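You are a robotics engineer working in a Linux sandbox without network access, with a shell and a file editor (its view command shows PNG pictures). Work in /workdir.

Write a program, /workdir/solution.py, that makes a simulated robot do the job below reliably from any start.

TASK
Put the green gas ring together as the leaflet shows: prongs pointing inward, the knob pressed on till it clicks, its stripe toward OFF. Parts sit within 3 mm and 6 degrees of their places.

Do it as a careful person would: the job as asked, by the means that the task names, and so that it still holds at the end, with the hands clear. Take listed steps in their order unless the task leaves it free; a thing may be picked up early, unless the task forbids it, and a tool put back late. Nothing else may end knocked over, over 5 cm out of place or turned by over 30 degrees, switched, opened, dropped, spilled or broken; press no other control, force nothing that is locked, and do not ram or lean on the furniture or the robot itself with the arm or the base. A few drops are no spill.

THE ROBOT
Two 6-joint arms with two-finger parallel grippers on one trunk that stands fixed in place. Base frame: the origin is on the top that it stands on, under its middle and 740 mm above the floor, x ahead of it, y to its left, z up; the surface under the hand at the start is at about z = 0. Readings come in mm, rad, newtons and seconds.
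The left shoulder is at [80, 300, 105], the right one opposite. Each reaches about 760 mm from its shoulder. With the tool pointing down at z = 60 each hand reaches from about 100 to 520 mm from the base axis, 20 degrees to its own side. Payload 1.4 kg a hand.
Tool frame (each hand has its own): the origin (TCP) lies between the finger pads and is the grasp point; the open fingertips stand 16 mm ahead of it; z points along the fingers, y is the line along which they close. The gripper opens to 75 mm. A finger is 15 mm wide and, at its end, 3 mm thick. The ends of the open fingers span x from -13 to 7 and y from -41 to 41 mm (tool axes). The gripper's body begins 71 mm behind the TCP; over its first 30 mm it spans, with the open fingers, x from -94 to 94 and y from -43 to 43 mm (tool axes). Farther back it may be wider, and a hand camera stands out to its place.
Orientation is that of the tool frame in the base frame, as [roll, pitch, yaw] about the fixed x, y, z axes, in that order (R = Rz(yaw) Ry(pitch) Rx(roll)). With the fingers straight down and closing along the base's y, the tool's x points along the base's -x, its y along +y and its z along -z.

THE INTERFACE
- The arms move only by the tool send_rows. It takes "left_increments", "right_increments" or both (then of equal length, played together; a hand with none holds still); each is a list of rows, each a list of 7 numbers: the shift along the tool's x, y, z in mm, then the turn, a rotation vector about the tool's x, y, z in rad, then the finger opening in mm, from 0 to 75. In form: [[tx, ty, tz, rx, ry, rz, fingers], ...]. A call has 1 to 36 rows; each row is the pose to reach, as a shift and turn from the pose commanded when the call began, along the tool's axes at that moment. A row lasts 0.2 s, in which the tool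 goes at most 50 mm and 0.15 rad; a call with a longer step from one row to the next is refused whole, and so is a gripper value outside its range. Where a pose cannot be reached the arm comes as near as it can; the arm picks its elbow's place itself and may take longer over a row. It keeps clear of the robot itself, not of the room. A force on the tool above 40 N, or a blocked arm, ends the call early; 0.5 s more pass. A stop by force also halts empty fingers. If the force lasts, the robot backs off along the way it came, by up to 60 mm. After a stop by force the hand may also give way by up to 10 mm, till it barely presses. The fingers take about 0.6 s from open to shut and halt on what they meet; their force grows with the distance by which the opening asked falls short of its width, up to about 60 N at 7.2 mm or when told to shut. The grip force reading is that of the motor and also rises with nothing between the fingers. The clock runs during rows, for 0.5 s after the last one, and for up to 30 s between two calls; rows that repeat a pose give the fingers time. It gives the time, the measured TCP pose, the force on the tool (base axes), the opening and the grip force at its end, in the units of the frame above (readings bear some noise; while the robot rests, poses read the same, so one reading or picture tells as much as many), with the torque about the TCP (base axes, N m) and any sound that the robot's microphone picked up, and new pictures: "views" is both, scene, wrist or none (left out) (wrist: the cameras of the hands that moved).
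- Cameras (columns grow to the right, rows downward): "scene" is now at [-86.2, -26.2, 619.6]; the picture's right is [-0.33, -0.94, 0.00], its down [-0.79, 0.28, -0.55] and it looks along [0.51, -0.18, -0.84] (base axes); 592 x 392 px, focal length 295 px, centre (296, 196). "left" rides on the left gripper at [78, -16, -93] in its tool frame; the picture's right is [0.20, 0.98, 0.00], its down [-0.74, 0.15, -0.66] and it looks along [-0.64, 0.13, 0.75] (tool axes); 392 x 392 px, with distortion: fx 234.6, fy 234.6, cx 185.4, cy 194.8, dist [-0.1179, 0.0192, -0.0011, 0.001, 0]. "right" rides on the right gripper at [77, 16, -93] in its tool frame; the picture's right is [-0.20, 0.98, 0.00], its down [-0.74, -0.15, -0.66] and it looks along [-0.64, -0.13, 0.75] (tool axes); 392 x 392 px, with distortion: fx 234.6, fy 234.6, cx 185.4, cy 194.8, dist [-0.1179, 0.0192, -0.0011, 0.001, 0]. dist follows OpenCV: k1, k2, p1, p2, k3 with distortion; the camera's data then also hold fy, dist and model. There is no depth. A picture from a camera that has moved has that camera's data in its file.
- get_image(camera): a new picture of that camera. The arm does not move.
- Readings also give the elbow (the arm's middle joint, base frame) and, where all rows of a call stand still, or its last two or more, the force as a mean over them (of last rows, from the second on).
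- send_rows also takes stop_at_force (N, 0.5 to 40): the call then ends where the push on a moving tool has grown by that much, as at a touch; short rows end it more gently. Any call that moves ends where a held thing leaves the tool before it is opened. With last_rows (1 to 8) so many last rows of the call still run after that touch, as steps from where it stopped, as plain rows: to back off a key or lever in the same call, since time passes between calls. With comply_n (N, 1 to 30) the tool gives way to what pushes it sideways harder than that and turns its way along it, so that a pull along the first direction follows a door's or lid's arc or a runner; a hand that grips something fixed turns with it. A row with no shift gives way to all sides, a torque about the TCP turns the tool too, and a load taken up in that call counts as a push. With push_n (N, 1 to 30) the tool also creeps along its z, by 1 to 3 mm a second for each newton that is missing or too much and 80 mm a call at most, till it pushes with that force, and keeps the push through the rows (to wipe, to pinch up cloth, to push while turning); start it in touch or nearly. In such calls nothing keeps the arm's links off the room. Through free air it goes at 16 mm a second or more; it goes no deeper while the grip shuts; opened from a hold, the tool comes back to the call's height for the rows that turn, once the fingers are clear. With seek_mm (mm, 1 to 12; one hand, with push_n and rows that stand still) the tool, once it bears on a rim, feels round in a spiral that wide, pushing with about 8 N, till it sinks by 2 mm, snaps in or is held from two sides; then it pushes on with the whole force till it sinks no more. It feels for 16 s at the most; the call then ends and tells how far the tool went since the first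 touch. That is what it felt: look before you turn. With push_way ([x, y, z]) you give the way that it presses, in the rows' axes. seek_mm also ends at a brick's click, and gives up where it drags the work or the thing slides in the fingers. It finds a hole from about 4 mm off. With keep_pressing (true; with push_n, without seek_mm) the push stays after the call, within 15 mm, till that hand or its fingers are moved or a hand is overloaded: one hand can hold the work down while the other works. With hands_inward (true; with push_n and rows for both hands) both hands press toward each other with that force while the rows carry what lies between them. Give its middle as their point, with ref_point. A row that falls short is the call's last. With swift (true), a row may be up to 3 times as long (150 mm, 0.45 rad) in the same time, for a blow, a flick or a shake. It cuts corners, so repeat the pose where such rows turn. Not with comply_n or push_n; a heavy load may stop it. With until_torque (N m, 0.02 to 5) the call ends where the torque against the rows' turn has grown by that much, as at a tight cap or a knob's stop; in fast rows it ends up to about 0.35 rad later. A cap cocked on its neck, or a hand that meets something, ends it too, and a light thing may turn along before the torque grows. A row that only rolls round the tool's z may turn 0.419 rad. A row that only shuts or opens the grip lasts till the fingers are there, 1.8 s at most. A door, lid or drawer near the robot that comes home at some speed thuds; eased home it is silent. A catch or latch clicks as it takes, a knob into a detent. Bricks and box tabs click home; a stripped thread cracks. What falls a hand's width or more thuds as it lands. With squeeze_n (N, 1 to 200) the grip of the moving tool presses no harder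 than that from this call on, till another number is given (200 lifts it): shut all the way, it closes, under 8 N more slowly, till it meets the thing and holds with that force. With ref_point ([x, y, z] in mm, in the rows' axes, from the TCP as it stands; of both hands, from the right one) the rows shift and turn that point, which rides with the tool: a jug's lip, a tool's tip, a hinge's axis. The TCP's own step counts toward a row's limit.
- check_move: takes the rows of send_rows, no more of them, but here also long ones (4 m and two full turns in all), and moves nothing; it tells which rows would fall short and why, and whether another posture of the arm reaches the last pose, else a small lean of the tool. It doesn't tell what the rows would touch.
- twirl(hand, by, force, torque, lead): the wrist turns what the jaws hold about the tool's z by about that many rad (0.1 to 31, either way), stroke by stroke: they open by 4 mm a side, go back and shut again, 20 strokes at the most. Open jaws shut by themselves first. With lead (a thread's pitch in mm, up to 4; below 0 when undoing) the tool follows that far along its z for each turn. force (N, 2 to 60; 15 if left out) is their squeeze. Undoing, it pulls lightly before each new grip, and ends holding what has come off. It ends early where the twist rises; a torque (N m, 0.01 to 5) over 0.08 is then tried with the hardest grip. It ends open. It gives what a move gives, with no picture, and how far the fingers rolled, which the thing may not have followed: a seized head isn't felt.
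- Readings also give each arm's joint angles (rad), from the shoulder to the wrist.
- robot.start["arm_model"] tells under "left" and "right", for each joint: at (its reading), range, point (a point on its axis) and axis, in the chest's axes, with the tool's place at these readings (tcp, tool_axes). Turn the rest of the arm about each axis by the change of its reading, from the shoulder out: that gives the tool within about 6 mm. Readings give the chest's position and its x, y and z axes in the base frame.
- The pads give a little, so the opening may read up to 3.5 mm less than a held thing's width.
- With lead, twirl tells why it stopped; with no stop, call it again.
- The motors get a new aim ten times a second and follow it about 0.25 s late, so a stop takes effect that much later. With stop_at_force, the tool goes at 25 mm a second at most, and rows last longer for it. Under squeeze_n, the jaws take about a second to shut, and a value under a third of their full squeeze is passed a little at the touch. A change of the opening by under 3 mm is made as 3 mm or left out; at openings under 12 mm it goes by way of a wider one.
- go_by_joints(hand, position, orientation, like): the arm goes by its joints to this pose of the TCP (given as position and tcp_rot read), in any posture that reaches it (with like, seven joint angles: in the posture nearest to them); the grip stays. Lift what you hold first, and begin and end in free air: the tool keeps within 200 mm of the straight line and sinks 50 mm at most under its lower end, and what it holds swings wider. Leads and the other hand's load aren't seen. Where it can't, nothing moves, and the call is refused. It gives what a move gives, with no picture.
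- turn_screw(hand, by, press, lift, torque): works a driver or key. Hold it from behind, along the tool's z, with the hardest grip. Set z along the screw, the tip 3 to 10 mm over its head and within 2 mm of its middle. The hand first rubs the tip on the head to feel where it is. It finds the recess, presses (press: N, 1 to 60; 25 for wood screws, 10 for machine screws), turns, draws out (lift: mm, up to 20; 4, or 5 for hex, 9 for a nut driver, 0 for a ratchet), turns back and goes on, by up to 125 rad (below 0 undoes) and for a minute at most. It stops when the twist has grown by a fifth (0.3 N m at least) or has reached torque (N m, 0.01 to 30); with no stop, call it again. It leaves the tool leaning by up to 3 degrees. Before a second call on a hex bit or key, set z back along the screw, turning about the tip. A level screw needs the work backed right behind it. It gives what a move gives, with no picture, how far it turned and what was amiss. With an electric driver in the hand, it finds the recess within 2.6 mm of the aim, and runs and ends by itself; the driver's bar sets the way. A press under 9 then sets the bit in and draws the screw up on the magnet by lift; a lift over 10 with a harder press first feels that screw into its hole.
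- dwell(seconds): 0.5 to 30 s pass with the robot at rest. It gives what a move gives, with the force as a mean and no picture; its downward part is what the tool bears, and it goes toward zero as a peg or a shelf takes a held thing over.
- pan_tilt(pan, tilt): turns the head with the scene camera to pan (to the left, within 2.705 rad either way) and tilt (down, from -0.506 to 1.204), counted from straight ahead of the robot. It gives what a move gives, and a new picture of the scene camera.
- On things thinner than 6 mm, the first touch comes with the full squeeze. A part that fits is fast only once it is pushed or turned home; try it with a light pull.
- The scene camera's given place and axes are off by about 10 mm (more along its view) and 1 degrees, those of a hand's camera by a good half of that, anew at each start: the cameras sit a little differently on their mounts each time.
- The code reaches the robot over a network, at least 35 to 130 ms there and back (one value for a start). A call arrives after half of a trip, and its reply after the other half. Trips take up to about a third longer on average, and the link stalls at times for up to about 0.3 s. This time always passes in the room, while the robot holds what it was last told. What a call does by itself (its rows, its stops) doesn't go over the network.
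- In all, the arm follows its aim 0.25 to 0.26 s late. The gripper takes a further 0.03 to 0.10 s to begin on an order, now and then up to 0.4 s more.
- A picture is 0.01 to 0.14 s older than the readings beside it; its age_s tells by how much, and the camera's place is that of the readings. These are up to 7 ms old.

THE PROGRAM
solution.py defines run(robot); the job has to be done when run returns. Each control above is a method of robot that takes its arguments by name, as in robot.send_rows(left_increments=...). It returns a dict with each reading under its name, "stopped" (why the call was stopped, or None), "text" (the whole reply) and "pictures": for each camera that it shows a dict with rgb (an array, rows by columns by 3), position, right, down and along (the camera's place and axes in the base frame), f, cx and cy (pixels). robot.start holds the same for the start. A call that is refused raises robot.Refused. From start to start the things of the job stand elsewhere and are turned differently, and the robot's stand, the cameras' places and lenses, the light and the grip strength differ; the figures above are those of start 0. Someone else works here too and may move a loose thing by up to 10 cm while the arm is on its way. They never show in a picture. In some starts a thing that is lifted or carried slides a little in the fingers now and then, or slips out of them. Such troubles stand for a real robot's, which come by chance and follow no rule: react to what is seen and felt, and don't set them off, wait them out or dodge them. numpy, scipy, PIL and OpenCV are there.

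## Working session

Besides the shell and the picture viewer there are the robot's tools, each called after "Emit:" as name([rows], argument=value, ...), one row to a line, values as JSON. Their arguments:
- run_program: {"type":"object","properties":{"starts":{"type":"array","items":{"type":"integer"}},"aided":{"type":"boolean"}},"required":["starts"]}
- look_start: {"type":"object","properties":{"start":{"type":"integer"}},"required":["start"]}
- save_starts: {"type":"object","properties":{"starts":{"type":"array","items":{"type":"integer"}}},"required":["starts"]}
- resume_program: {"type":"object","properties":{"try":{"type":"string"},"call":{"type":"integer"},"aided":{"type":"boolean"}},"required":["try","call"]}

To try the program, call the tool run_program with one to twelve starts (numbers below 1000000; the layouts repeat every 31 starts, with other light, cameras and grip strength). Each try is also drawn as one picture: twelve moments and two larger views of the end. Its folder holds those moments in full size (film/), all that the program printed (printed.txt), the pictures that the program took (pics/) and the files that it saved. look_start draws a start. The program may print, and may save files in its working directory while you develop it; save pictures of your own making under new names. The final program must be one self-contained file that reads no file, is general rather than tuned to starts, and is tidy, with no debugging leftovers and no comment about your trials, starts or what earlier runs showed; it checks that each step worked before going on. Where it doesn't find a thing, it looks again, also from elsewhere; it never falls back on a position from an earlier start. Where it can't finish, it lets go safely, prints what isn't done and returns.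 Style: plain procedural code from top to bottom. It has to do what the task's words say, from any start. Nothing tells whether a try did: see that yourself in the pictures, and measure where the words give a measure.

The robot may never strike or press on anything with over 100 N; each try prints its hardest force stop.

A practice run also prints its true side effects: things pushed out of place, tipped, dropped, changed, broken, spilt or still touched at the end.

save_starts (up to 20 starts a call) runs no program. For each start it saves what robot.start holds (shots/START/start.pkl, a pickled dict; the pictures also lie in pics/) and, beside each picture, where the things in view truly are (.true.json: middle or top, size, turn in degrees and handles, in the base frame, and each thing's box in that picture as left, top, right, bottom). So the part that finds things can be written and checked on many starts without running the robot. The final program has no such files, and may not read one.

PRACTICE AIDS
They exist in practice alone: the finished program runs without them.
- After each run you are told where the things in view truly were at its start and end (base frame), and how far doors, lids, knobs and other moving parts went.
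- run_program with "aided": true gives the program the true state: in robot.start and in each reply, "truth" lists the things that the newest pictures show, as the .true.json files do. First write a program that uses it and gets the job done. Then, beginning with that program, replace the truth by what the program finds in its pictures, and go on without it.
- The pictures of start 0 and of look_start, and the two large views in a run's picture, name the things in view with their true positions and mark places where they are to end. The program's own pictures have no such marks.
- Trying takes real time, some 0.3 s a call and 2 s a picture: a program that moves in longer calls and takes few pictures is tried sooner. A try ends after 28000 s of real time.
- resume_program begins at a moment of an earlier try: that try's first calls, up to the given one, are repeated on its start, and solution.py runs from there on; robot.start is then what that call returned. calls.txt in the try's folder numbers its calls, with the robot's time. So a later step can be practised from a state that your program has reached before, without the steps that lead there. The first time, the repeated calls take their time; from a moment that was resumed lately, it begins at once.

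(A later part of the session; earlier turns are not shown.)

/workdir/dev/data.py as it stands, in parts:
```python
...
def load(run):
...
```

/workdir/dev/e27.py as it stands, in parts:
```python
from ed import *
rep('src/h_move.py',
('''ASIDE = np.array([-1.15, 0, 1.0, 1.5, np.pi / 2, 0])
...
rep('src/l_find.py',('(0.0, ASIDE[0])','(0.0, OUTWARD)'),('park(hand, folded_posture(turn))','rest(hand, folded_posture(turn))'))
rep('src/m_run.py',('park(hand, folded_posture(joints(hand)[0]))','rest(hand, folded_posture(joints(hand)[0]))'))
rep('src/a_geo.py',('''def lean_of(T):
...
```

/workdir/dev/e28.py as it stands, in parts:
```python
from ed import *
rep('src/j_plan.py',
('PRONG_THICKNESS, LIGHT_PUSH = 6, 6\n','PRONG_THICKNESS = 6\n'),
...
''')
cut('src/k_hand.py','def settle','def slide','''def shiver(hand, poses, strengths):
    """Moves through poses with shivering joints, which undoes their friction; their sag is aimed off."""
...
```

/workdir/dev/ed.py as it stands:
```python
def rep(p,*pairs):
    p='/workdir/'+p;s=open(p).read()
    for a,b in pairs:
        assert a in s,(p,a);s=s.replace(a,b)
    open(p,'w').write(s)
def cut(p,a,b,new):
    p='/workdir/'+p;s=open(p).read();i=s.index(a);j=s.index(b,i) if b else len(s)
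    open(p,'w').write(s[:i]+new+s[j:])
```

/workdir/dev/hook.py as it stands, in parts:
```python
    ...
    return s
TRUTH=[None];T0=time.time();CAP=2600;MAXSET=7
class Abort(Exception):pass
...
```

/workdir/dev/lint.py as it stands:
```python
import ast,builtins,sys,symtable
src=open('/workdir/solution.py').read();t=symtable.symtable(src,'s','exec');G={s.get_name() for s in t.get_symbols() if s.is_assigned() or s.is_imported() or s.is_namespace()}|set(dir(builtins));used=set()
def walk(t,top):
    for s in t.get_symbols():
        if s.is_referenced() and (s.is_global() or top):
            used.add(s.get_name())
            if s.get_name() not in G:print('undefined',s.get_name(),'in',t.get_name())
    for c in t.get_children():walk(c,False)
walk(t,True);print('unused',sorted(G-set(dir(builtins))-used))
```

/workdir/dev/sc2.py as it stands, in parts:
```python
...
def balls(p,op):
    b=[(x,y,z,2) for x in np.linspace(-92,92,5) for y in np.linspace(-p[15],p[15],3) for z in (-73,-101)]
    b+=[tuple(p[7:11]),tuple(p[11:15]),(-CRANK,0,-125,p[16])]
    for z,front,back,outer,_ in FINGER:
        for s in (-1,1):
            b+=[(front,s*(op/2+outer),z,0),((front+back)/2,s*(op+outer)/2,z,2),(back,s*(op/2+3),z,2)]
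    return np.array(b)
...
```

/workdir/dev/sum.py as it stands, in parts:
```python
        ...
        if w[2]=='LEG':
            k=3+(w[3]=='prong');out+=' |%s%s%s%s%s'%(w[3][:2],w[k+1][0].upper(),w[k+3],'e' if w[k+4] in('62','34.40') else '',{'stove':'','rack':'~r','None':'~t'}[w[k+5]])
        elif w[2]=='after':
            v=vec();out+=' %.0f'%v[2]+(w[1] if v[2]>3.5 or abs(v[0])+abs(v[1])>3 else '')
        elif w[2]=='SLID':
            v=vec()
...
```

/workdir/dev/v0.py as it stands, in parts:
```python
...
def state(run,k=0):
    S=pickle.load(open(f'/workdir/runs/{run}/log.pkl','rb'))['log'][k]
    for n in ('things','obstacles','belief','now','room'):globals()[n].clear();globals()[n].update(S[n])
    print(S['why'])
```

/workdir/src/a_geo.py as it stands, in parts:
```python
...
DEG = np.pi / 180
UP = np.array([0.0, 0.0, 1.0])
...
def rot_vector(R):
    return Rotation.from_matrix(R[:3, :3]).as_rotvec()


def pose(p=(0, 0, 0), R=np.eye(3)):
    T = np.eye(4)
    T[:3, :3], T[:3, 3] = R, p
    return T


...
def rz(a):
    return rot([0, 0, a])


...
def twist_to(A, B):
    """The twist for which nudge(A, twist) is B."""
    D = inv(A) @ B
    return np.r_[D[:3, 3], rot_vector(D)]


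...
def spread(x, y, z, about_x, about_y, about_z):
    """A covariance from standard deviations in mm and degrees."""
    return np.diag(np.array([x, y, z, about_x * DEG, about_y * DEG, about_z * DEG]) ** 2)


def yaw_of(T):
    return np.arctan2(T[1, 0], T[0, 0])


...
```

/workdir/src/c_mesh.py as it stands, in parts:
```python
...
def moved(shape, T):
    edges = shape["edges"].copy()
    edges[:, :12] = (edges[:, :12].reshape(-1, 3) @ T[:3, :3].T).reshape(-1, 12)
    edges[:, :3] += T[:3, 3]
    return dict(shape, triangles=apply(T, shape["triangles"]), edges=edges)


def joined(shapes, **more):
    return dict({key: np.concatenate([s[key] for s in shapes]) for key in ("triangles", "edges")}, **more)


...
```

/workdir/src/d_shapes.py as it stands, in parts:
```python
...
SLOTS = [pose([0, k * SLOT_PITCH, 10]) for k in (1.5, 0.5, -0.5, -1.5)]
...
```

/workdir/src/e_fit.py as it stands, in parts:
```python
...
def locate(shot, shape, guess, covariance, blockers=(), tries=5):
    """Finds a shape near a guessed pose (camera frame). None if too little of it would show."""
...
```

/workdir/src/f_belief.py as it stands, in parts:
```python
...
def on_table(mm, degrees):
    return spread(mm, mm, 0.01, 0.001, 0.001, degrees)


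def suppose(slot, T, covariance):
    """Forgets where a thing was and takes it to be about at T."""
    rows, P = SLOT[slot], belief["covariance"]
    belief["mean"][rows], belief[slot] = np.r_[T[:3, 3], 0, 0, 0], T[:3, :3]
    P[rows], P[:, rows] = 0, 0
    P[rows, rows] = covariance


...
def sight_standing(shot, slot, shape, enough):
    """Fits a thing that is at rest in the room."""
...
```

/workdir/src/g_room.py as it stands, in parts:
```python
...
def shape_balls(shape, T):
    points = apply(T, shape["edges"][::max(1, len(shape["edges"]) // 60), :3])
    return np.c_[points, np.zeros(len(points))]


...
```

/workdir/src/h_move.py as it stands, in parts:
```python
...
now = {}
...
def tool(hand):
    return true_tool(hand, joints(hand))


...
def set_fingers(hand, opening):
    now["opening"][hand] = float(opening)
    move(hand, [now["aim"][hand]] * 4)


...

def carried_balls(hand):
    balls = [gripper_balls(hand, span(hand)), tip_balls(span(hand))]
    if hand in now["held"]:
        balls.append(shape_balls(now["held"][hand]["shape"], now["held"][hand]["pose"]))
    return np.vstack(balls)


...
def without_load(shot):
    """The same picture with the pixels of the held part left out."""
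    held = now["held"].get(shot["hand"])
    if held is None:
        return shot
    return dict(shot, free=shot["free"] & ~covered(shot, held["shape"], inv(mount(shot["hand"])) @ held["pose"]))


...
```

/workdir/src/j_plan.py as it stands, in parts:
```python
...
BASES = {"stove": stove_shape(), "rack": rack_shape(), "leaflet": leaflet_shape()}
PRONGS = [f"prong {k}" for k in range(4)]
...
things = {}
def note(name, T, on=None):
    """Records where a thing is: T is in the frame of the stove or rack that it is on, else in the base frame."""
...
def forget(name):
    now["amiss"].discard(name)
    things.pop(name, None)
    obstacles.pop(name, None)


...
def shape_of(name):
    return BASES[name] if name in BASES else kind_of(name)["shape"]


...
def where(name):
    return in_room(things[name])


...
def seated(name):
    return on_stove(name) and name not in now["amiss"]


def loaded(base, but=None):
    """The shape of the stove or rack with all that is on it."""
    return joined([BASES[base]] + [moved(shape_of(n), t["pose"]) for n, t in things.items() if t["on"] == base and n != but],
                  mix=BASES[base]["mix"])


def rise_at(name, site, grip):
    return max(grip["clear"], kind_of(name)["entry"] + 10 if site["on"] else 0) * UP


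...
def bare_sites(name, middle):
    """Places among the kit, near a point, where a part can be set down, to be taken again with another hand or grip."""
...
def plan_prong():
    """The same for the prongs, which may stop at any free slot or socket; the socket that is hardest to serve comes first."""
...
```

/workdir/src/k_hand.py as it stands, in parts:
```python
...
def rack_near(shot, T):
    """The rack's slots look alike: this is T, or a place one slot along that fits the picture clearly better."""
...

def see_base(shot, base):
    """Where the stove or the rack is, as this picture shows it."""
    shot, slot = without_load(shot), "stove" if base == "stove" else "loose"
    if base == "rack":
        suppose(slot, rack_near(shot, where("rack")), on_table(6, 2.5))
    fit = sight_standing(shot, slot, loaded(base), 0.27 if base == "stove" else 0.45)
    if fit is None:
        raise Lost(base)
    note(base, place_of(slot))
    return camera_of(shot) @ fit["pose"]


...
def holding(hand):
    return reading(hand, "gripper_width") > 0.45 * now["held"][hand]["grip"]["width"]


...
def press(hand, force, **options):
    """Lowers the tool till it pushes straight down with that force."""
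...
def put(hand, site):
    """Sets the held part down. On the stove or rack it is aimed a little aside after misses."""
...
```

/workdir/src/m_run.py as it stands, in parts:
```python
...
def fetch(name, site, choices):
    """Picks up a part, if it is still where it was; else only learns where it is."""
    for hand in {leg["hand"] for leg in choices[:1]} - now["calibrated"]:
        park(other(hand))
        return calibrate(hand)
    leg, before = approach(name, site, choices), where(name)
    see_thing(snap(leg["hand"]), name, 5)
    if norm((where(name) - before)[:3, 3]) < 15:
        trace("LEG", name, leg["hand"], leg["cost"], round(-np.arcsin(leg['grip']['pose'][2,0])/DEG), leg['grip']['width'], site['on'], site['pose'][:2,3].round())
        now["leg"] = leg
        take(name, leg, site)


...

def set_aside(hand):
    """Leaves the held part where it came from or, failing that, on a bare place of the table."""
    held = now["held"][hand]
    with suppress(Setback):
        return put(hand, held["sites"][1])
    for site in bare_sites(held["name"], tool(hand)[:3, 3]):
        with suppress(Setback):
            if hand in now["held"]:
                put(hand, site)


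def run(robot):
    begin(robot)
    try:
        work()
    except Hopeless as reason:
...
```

```bash
cd /workdir/dev; cat > q8.py <<'E'
from v0 import *
import sys
run=sys.argv[1]
S=pickle.load(open(f'/workdir/runs/{run}/log.pkl','rb'))['shots']
for n,s in enumerate(S):
    F=[f for f in s['fits'] if len(f['shape']['edges']) in (1788,2139,2490,2841,3192)]
    if not F or F[-1]['C'] is None:continue
    f=F[-1];shot=dict(s['shot']);shot['free']=np.unpackbits(f['free'])[:shot['free'].size].reshape(shot['free'].shape)>0
    if f['fit'] is None:continue
    g=locate(shot,f['shape'],f['fit']['pose'],spread(5,5,10,2,2,2))
    W=f['C']@g['pose']
    print(n,shot['hand'],len(f['shape']['edges']),'%.2f -> %.2f'%(f['fit']['share'],g['share']),W[:3,3].round(1),(rot_vector(rz(-yaw_of(W))@W[:3,:3])/DEG).round(1),[t['centre'] for t in (s['truth'] or []) if 'support rack' in t['name']], s['tool'][:3,3].round())
E
OMP_NUM_THREADS=1 python3 q8.py 026_start32; OMP_NUM_THREADS=1 python3 q8.py 025_start57 | head -30
```

```text
59 left 3192 0.72 -> 0.73 [358.8 273.1   0.6] [-0.4  0.8  0. ] [[373.0, 265.0, 12.0]] [368. 251. 139.]
60 left 3192 0.69 -> 0.69 [359.8 272.7   1.1] [-0.6  0.8  0. ] [[373.0, 265.0, 12.0]] [366. 256. 102.]
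61 left 3192 0.66 -> 0.66 [360.6 273.4   0.6] [-0.6  0.6  0. ] [[373.0, 265.0, 12.0]] [367. 256.  73.]
62 left 2841 0.71 -> 0.72 [359.5 272.9   1.1] [-0.5  0.6  0. ] [[373.0, 266.0, 12.0]] [366. 255.  96.]
126 left 2841 0.57 -> 0.57 [360.5 271.9   0. ] [-0.4  0.3  0. ] [[373.0, 266.0, 12.0]] [381. 219. 142.]
127 left 2841 0.49 -> 0.50 [360.6 273.7   0.6] [-0.6  0.4  0. ] [[373.0, 266.0, 12.0]] [377. 216. 102.]
128 left 2841 0.49 -> 0.50 [360.4 273.5   0.7] [-0.4  0.4  0. ] [[373.0, 266.0, 12.0]] [378. 216. 102.]
129 left 2841 0.48 -> 0.49 [361.2 273.5   0.4] [-0.5  0.3  0. ] [[373.0, 266.0, 12.0]] [379. 216.  73.]
130 left 2490 0.43 -> 0.48 [359.7 273.    1.5] [-1.7  0.7  0. ] [[373.0, 266.0, 12.0]] [378. 217.  96.]
157 left 2490 0.49 -> 0.47 [364.4 268.9 -23.3] [-6.   3.3  0.2] [[373.0, 266.0, 12.0]] [348. 336. 138.]
158 left 2490 0.47 -> 0.41 [361.3 271.5 -17.8] [-5.4  4.1  0.2] [[373.0, 266.0, 12.0]] [347. 331. 104.]
159 left 2490 0.47 -> 0.42 [361.8 270.9 -16.3] [-6.   3.6  0.2] [[373.0, 266.0, 12.0]] [346. 332. 103.]
160 left 2490 0.49 -> 0.49 [359.6 274.1   1.1] [-0.2  0.6  0. ] [[373.0, 266.0, 12.0]] [347. 332.  74.]
161 left 2139 0.47 -> 0.59 [360.  272.2  -1.6] [-5.9  0.   0. ] [[373.0, 266.0, 12.0]] [346. 332.  97.]
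190 left 2139 0.41 -> 0.46 [362.5 270.    3.8] [-7.   0.6  0. ] [[373.0, 266.0, 12.0]] [352. 302. 137.]
193 left 2139 0.41 -> 0.43 [360.8 277.3   1.9] [-3.2  0.6  0. ] [[373.0, 266.0, 12.0]] [353. 289. 132.]
197 left 2139 0.41 -> 0.45 [360.3 278.    0.9] [-2.7  0.8  0. ] [[373.0, 266.0, 12.0]] [354. 292. 138.]
200 left 2139 0.40 -> 0.43 [360.5 277.1   2.3] [-2.6  0.1  0. ] [[373.0, 266.0, 12.0]] [354. 294. 136.]
202 left 2139 0.40 -> 0.46 [361.5 271.5   3.9] [-6.8  1.   0.1] [[373.0, 266.0, 12.0]] [353. 294. 135.]
68 right 3192 0.59 -> 0.59 [ 522.5 -366.5   -1.3] [-0.4  0.   0. ] [] [ 495. -311.  142.]
69 right 3192 0.57 -> 0.57 [ 522.7 -365.5   -0.6] [-0.4  0.1  0. ] [] [ 492. -314.  103.]
70 right 3192 0.56 -> 0.56 [ 522.4 -365.    -0.4] [-0.4  0.1  0. ] [] [ 492. -314.   72.]
71 right 2841 0.56 -> 0.56 [ 522.3 -365.    -0.3] [-0.5 -0.  -0. ] [] [ 491. -313.  100.]
99 right 2841 0.48 -> 0.48 [ 521.9 -366.9   -0.5] [-0.3 -0.  -0. ] [] [ 511. -347.  143.]
100 right 2841 0.49 -> 0.49 [ 522.1 -365.6    0.4] [-0.4 -0.2 -0. ] [] [ 511. -349.  104.]
101 right 2841 0.45 -> 0.46 [ 522.  -365.7    1.2] [-0.4 -0.1 -0. ] [] [ 511. -350.   72.]
103 right 2841 0.55 -> 0.55 [ 503.3 -328.6    0.8] [-0.3 -0.2 -0. ] [] [ 491. -315.  132.]
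104 right 2841 0.55 -> 0.55 [ 503.1 -330.5    0.4] [-0.3 -0.1 -0. ] [] [ 490. -312.  105.]
105 right 2841 0.53 -> 0.54 [ 503.5 -330.4    0.4] [-0.4 -0.1 -0. ] [] [ 491. -314.  105.]
106 right 2841 0.51 -> 0.51 [ 503.5 -330.     0.1] [-0.3 -0.  -0. ] [] [ 492. -313.   73.]
107 right 2490 0.70 -> 0.70 [ 504.4 -329.1    0.7] [-0.4 -0.3 -0. ] [] [ 478. -309.   90.]
108 right 2490 0.71 -> 0.71 [ 502.9 -328.5   -0.8] [-0.1 -0.1 -0. ] [] [ 493. -313.  108.]
109 right 2841 0.51 -> 0.52 [ 503.9 -328.8    1.3] [-0.4 -0.4 -0. ] [] [ 462. -259.   93.]
110 right 2841 0.59 -> 0.59 [ 503.6 -331.2    0.3] [-0.1 -0.1 -0. ] [] [ 453. -276.  121.]
111 right 2841 0.67 -> 0.67 [ 503.4 -332.1    0.8] [-0.5 -0.  -0. ] [] [ 437. -267.  113.]
112 right 2841 0.62 -> 0.62 [ 502.2 -331.1   -0.4] [-0.2 -0.1 -0. ] [] [ 474. -278.  139.]
113 right 2841 0.61 -> 0.61 [ 501.9 -330.6    0.5] [-0.2 -0.  -0. ] [] [ 474. -278.  101.]
114 right 2841 0.60 -> 0.60 [ 502.1 -330.4    0.8] [-0.2 -0.1 -0. ] [] [ 474. -278.   72.]
115 right 2490 0.83 -> 0.83 [ 502.  -330.6    0.5] [-0.1 -0.  -0. ] [] [ 474. -278.  100.]
131 right 2490 0.72 -> 0.72 [ 504.1 -330.8   -0.6] [-0.2 -0.4 -0. ] [] [ 506. -351.  142.]
132 right 2490 0.67 -> 0.67 [ 503.9 -329.5    0.1] [-0.3 -0.4 -0. ] [] [ 510. -350.  104.]
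133 right 2490 0.67 -> 0.67 [ 503.3 -329.9   -0.2] [-0.4  0.2  0. ] [] [ 510. -350.   75.]
134 right 2139 0.69 -> 0.69 [ 501.7 -330.3    0.5] [-0.4  0.3  0. ] [] [ 506. -349.   94.]
140 right 2139 0.70 -> 0.71 [ 501.6 -331.8   -1.7] [-0.1 -0.5 -0. ] [] [ 526. -381.  142.]
141 right 2139 0.71 -> 0.72 [ 501.7 -332.    -0.2] [-0.3 -0.8 -0. ] [] [ 527. -386.  103.]
142 right 2139 0.73 -> 0.73 [ 501.2 -331.6    0.2] [-0.3  0.3  0. ] [] [ 526. -385.   73.]
143 right 1788 0.67 -> 0.69 [ 500.  -330.1    0.3] [-0.2 -0.8 -0. ] [] [ 525. -385.  103.]
160 right 1788 0.69 -> 0.70 [ 499.5 -330.5    0. ] [-0.1 -0.6 -0. ] [] [ 521. -385.  126.]
161 right 1788 0.65 -> 0.67 [ 499.8 -330.     0.5] [-0.2 -0.7 -0. ] [] [ 523. -386.   97.]
```

```bash
cd /workdir/dev; cat > q9.py <<'E'
from v0 import *
for run in sorted(glob.glob('/workdir/runs/02[346]*')):
    try:S=pickle.load(open(f'{run}/log.pkl','rb'))['shots']
    except Exception:continue
    last=None;out=''
    for n,s in enumerate(S):
        if not s.get('truth'):continue
        t=sorted((round(x['centre'][1]/25),x.get('tilt')) for x in s['truth'] if 'prong' in x['name'] and x['centre'][2]<46)
        m=max([b or 0 for a,b in t]+[-1])
        if m>=0 and m!=last:out+=' #%d %s'%(n,[b for a,b in t]);last=m
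    print(run[-11:],out[:400])
E
python3 q9.py
```

```text
024_start32  #0 [0, 0, 0, 0] #36 [90, 0, 0, 0]
024_start34  #0 [0, 0, 0, 0] #33 [0, 0, 49, 0] #76 [90, 0, 49, 49]
024_start48  #0 [0, 0, 0, 0] #58 [0, 0, 0, 49] #59 [0, 0, 0] #73 [0, 0, 49]
026_start13  #0 [0, 0, 0, 0] #162 [0, 1] #163 [0] #174 [0, 2] #175 [0, 0]
026_start19  #0 [0, 0, 0, 0]
026_start32  #0 [0, 0, 0, 0] #63 [0, 7, 0]
026_start34  #0 [0, 0, 0, 0]
026_start47  #0 [0, 0, 0, 0]
026_start48  #0 [0, 0, 0, 0]
026_start57  #0 [0, 0, 0, 0]
026_start70  #0 [0, 0, 0, 0]
```

```bash
cd /workdir/dev; cat ../src/c_mesh.py | sed -n 40,68p; cat > q8.py <<'E'
from v0 import *
import sys
for run in sys.argv[1:]:
  S=pickle.load(open(f'/workdir/runs/{run}/log.pkl','rb'))['shots'];out=[]
  for n,s in enumerate(S):
    F=[f for f in s['fits'] if len(f['shape']['edges']) in (1788,2139,2490,2841,3192)]
    if not F or F[-1]['C'] is None:continue
    f=F[-1];shot=dict(s['shot']);shot['free']=np.unpackbits(f['free'])[:shot['free'].size].reshape(shot['free'].shape)>0
    if f['fit'] is None:continue
    sh=dict(f['shape']);sh['edges']=sh['edges'].copy();sh['edges'][1788:,14]*=.15
    g=locate(shot,sh,f['guess'],f['cov'])
    a=[locate(shot,sh,f['fit']['pose']@pose([0,y,0]),spread(6,6,4,1,1,2.5),tries=2) for y in(40,-40)]
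    b=locate(shot,sh,f['fit']['pose']@pose([25,18,0],rz(.2)),spread(6,6,4,1,1,2.5))
    print(n,'%.2f -> %.2f (%d)'%(f['fit']['share'],g['share'],g['amount']),(twist_to(f['fit']['pose'],g['pose'])/[1,1,1,DEG,DEG,DEG]).round(1),'alias',[round(x['merit'],2) for x in a],'moved %.2f'%b['merit'])
E
OMP_NUM_THREADS=1 python3 q8.py 026_start32 026_start47 | cut -c1-120
```

```text
def joined(shapes, **more):
    return dict({key: np.concatenate([s[key] for s in shapes]) for key in ("triangles", "edges")}, **more)


def level(outline, z):
    return np.c_[outline, np.full(len(outline), z)]


def circle(radius, z, count=48):
    a = np.arange(count) * 2 * np.pi / count
    return level(radius * np.c_[np.cos(a), np.sin(a)], z)


def oblong(x0, x1, half_width, z, corner=0.01, count=1):
    """A level rectangle with rounded corners."""
    points = []
    for k, (x, y) in enumerate([(x1 - corner, half_width - corner), (x0 + corner, half_width - corner),
                                (x0 + corner, corner - half_width), (x1 - corner, corner - half_width)]):
        a = (k + np.linspace(0, 1, count + 1)) * np.pi / 2
        points += list(np.c_[x + corner * np.cos(a), y + corner * np.sin(a)])
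    return level(np.array(points), z)


def turned(profile, count=48):
    """A round shape from (radius, z, weight of this edge, tone of the face that follows)."""
    return loft([circle(r, z, count) for r, z, _, _ in profile], [p[3] for p in profile], [p[2] for p in profile])


59 0.72 -> 0.70 (191) [-0.   0.  -0.1  0.1 -0.2  0.1] alias [np.float64(0.54), np.float64(0.5)] moved 0.16
60 0.69 -> 0.65 (217) [-0.   0.  -0.2  0.2 -0.2  0.1] alias [np.float64(0.51), np.float64(0.46)] moved 0.16
61 0.66 -> 0.63 (230) [ 0.   0.1 -0.1  0.1 -0.2  0.1] alias [np.float64(0.49), np.float64(0.43)] moved 0.17
62 0.71 -> 0.65 (197) [-0.   0.1 -0.1  0.2 -0.2  0.2] alias [np.float64(0.43), np.float64(0.4)] moved 0.14
126 0.57 -> 0.66 (175) [-0.  -0.  -0.   0.1 -0.1  0. ] alias [np.float64(0.43), np.float64(0.35)] moved 0.16
127 0.49 -> 0.61 (196) [-0.   0.1 -0.   0.2 -0.1  0.1] alias [np.float64(0.41), np.float64(0.33)] moved 0.16
128 0.49 -> 0.60 (197) [-0.   0.1 -0.1  0.1 -0.1  0.1] alias [np.float64(0.41), np.float64(0.33)] moved 0.16
129 0.48 -> 0.57 (212) [-0.   0.1 -0.1  0.2 -0.1  0.1] alias [np.float64(0.44), np.float64(0.33)] moved 0.14
130 0.43 -> 0.60 (170) [-0.  -0.   0.   0.1 -0.1  0.1] alias [np.float64(0.48), np.float64(0.35)] moved 0.14
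157 0.49 -> 0.63 (169) [ 0.  -0.  -0.   0.1 -0.   0. ] alias [np.float64(0.49), np.float64(0.43)] moved 0.14
158 0.47 -> 0.62 (182) [ 0. -0. -0.  0. -0.  0.] alias [np.float64(0.46), np.float64(0.45)] moved 0.13
159 0.47 -> 0.59 (182) [ 0. -0. -0.  0. -0.  0.] alias [np.float64(0.46), np.float64(0.45)] moved 0.14
160 0.49 -> 0.60 (188) [-0.  -0.   0.1  0.1 -0.1  0. ] alias [np.float64(0.45), np.float64(0.42)] moved 0.13
161 0.47 -> 0.59 (158) [-0.2 -7.4  0.8 -0.   0.1 -0. ] alias [np.float64(0.44), np.float64(0.49)] moved 0.10
190 0.41 -> 0.64 (165) [ 0.  -7.3  0.   0.1  0.   0.1] alias [np.float64(0.42), np.float64(0.41)] moved 0.12
193 0.41 -> 0.65 (167) [-0.1 -7.3  0.1  0.  -0.   0.1] alias [np.float64(0.44), np.float64(0.42)] moved 0.11
197 0.41 -> 0.63 (166) [-0.  -7.3  0.1  0.  -0.   0.1] alias [np.float64(0.42), np.float64(0.41)] moved 0.10
200 0.40 -> 0.63 (168) [-0.  -7.6 -0.  -0.1 -0.   0. ] alias [np.float64(0.43), np.float64(0.4)] moved 0.10
202 0.40 -> 0.63 (168) [-0.1 -7.5  0.2 -0.   0.   0. ] alias [np.float64(0.43), np.float64(0.41)] moved 0.11
65 0.70 -> 0.64 (180) [ 0.   0.3 -0.5  0.4 -0.1  0.2] alias [np.float64(0.54), np.float64(0.49)] moved 0.15
66 0.70 -> 0.62 (200) [ 0.1  0.4 -0.5  0.5 -0.1  0.2] alias [np.float64(0.54), np.float64(0.49)] moved 0.14
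67 0.69 -> 0.59 (213) [ 0.2  0.4 -0.5  0.6 -0.2  0.2] alias [np.float64(0.55), np.float64(0.49)] moved 0.14
68 0.74 -> 0.66 (177) [-0.2 -0.2  0.1  0.3 -0.2  0.1] alias [np.float64(0.5), np.float64(0.51)] moved 0.15
128 0.73 -> 0.66 (167) [ 0.1 -0.1 -0.8  0.  -0.   0.1] alias [np.float64(0.49), np.float64(0.47)] moved 0.14
129 0.71 -> 0.67 (184) [ 0.  -0.1 -0.2  0.1 -0.1  0.1] alias [np.float64(0.49), np.float64(0.46)] moved 0.16
130 0.70 -> 0.67 (205) [-0.  -0.  -0.   0.2 -0.1  0.1] alias [np.float64(0.48), np.float64(0.45)] moved 0.16
131 0.71 -> 0.68 (167) [-0.2 -0.5  0.5  0.1 -0.2  0.1] alias [np.float64(0.43), np.float64(0.49)] moved 0.15
160 0.70 -> 0.68 (157) [ 0.  -0.2  0.   0.   0.   0. ] alias [np.float64(0.45), np.float64(0.45)] moved 0.15
161 0.67 -> 0.66 (185) [-0.  -0.1  0.1  0.1  0.   0.1] alias [np.float64(0.44), np.float64(0.45)] moved 0.15
162 0.64 -> 0.64 (202) [-0.1 -0.2  0.4  0.1 -0.1  0. ] alias [np.float64(0.41), np.float64(0.48)] moved 0.15
163 0.67 -> 0.68 (162) [ 0.  -0.1 -0.1  0.1 -0.   0. ] alias [np.float64(0.41), np.float64(0.5)] moved 0.14
```

```bash
cd /workdir/dev; cat > e29.py <<'E'
from ed import *
cut('src/j_plan.py','def loaded','def rise_at','''def loaded(base, but=None, weight=1.0):
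    """The shape of the stove or rack with all that is on it; the edges of that load count with the given weight."""
    shape = joined([BASES[base]] + [moved(shape_of(n), t["pose"]) for n, t in things.items() if t["on"] == base and n != but],
                   mix=BASES[base]["mix"])
    shape["edges"][len(BASES[base]["edges"]):, 14] *= weight
    return shape


''')
cut('src/k_hand.py','def see_base','    if fit is None','''def see_base(shot, base):
    """Where the stove or the rack is, as this picture shows it. Prongs may lean in the rack, so they count little there."""
    shot, slot = without_load(shot), "stove" if base == "stove" else "loose"
    if base == "rack":
        suppose(slot, rack_near(shot, where("rack")), on_table(6, 2.5))
        fit = sight_standing(shot, slot, loaded(base, weight=0.2), 0.4)
    else:
        fit = sight_standing(shot, slot, loaded(base), 0.27)
''')
rep('src/h_move.py',('''def carried_balls(hand):
''','''def carried_balls(hand):
    """The gripper and its load, which may have slid down unseen."""
'''),('''        balls.append(shape_balls(now["held"][hand]["shape"], now["held"][hand]["pose"]))''',
'''        balls += [shape_balls(now["held"][hand]["shape"], now["held"][hand]["pose"] @ pose(-slid * UP)) for slid in (0, 12)]'''))
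cut('src/m_run.py','def set_aside','def run','''def set_aside(hand):
    """Leaves the held part where it came from, on a bare place of the table or, failing that, on what is under it."""
    held = now["held"][hand]
    for site in [held["sites"][1], *bare_sites(held["name"], tool(hand)[:3, 3])]:
        with suppress(Setback):
            if hand in now["held"] and holding(hand):
                put(hand, site)
    with suppress(Setback):
        if hand in now["held"]:
            press(hand, 2)
            press(hand, 2)
            set_fingers(hand, now["held"].pop(hand)["grip"]["opening"])


''')
rep('dev/hook.py',('CAP=2600','CAP=2300'))
rep('dev/sum.py',("        elif w[2]=='SLID':","        elif w[2]=='FELT':out+=' felt%s(%.0f/%.0f)'%(w[1],float(w[3]),float(w[4]))\n        elif w[2]=='SLID':"))
rep('src/m_run.py',("leg['grip']['width'], site['on'], site['pose'][:2,3].round())","leg['grip']['width'] + (leg['grip']['clear'] == 46), site['on'], site['pose'][:2,3].round())"))
rep('dev/sum.py',("'e' if w[k+4] in('62','34.40') else ''","'e' if w[k+4] in('62','33.60') else 'd' if w[k+4]=='7' else ''"))
E
python3 e29.py; python3 build.py hook.py t5.py; python3 lint.py; cat t5.py; cat > q10.py <<'E'
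from v0 import *
for r,k in (('026_start32',0),('026_start57',0),('025_start79',0),('025_start48',0)):
    state(r,k);now['failed grips']=[]
    for n in PRONGS:forget(n)
    for n,s in zip(PRONGS,SLOTS):note(n,s,'rack')
    for it in range(8):
        if all(seated(n) for n in PRONGS):break
        t0=time.time();n,site,lg=plan_prong();g=lg[0]['grip'];print('  ',n,site['on'],lg[0]['hand'],round(lg[0]['cost'],1),g['clear'],g['width'],round(-np.arcsin(g['pose'][2,0])/DEG),'%.1fs'%(time.time()-t0));note(n,site['pose'],site['on'])
E
OMP_NUM_THREADS=1 python3 q10.py
```

```text
2119 lines
unused []
_run=run
_survey=survey
def survey():
    S=_survey()
    for s in S[:6]:s['n']=len(SHOTS);SHOTS.append(dict(shot=dict(s),fits=[],t=now['reading']['time_s']))
    return S
_find=find
def find(name):
    trace('FIND',name);_find(name);trace('FOUND',name,where(name)[:2,3].round(),round(yaw_of(where(name))/DEG))
_find_stove=find_stove
def find_stove():
    trace('FIND stove');_find_stove();trace('FOUND stove',' '.join('%s %.0f,%.0f'%(n[:2],*where(n)[:2,3]) for n in things if not things[n]['on']))
def run(robot):
    global T0
    T0=time.time()
    try:_run(Spy(robot))
    except Abort:print('aborted',round(time.time()-T0))
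    finally:
        trace('real',round(time.time()-T0),'cpu',round(time.process_time()))
        LOG.append(copy.deepcopy(dict(why='end',things=things,obstacles=obstacles,belief=belief,room=room,now={k:v for k,v in now.items() if k!='robot'})));dump()
lost sight of the stoveTraceback (most recent call last):
  File "/workdir/dev/q10.py", line 5, in <module>
    for n,s in zip(PRONGS,SLOTS):note(n,s,'rack')
                                 ~~~~^^^^^^^^^^^^
  File "/workdir/src/j_plan.py", line 48, in note
    now["last place"][name] = where(name)[:3, 3] * [1, 1, 0]
                              ~~~~~^^^^^^
  File "/workdir/src/j_plan.py", line 78, in where
    return in_room(things[name])
  File "/workdir/src/j_plan.py", line 74, in in_room
    return where(site["on"]) @ site["pose"] if site["on"] else site["pose"]
           ~~~~~^^^^^^^^^^^^
  File "/workdir/src/j_plan.py", line 78, in where
    return in_room(things[name])
                   ~~~~~~^^^^^^
KeyError: 'rack'
```

```bash
cd /workdir/dev; sed -i "s/(('026_start32',0),('026_start57',0),('025_start79',0),('025_start48',0))/(('026_start32',-1),('026_start57',-1),('025_start79',-1),('025_start48',-1))/" q10.py; OMP_NUM_THREADS=1 python3 q10.py
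```

```text
end
   prong 2 stove left 7.2 46 6 0 0.7s
   prong 2 stove left 6.9 46 6 23 0.6s
   prong 3 stove left 6.6 46 6 0 0.7s
   prong 1 stove left 7.2 46 6 0 0.3s
   prong 0 stove left 6.2 46 6 8 0.3s
end
   prong 0 stove right 7.2 46 6 16 0.4s
   prong 0 stove right 7.7 46 6 16 0.4s
   prong 1 stove right 7.3 46 6 16 0.4s
   prong 1 stove right 7.0 46 6 8 0.4s
   prong 2 stove right 7.5 46 6 16 0.3s
   prong 3 stove right 6.9 46 6 23 0.3s
end
   prong 0 stove right 7.8 46 6 23 0.3s
   prong 0 stove right 11.0 46 6 16 0.3s
   prong 1 stove right 8.2 46 6 -19 0.3s
   prong 1 stove right 7.9 46 6 8 0.3s
   prong 2 stove right 10.6 30 6 46 0.3s
   prong 3 stove right 23.8 30 62 39 0.3s
end
   prong 0 stove right 8.1 46 6 23 0.8s
   prong 0 stove right 6.8 46 6 8 0.4s
   prong 1 stove right 8.1 46 6 -19 0.3s
   prong 1 stove right 6.8 46 6 8 0.3s
   prong 2 stove right 10.9 30 6 46 0.3s
   prong 3 stove right 23.7 30 62 39 0.3s
```

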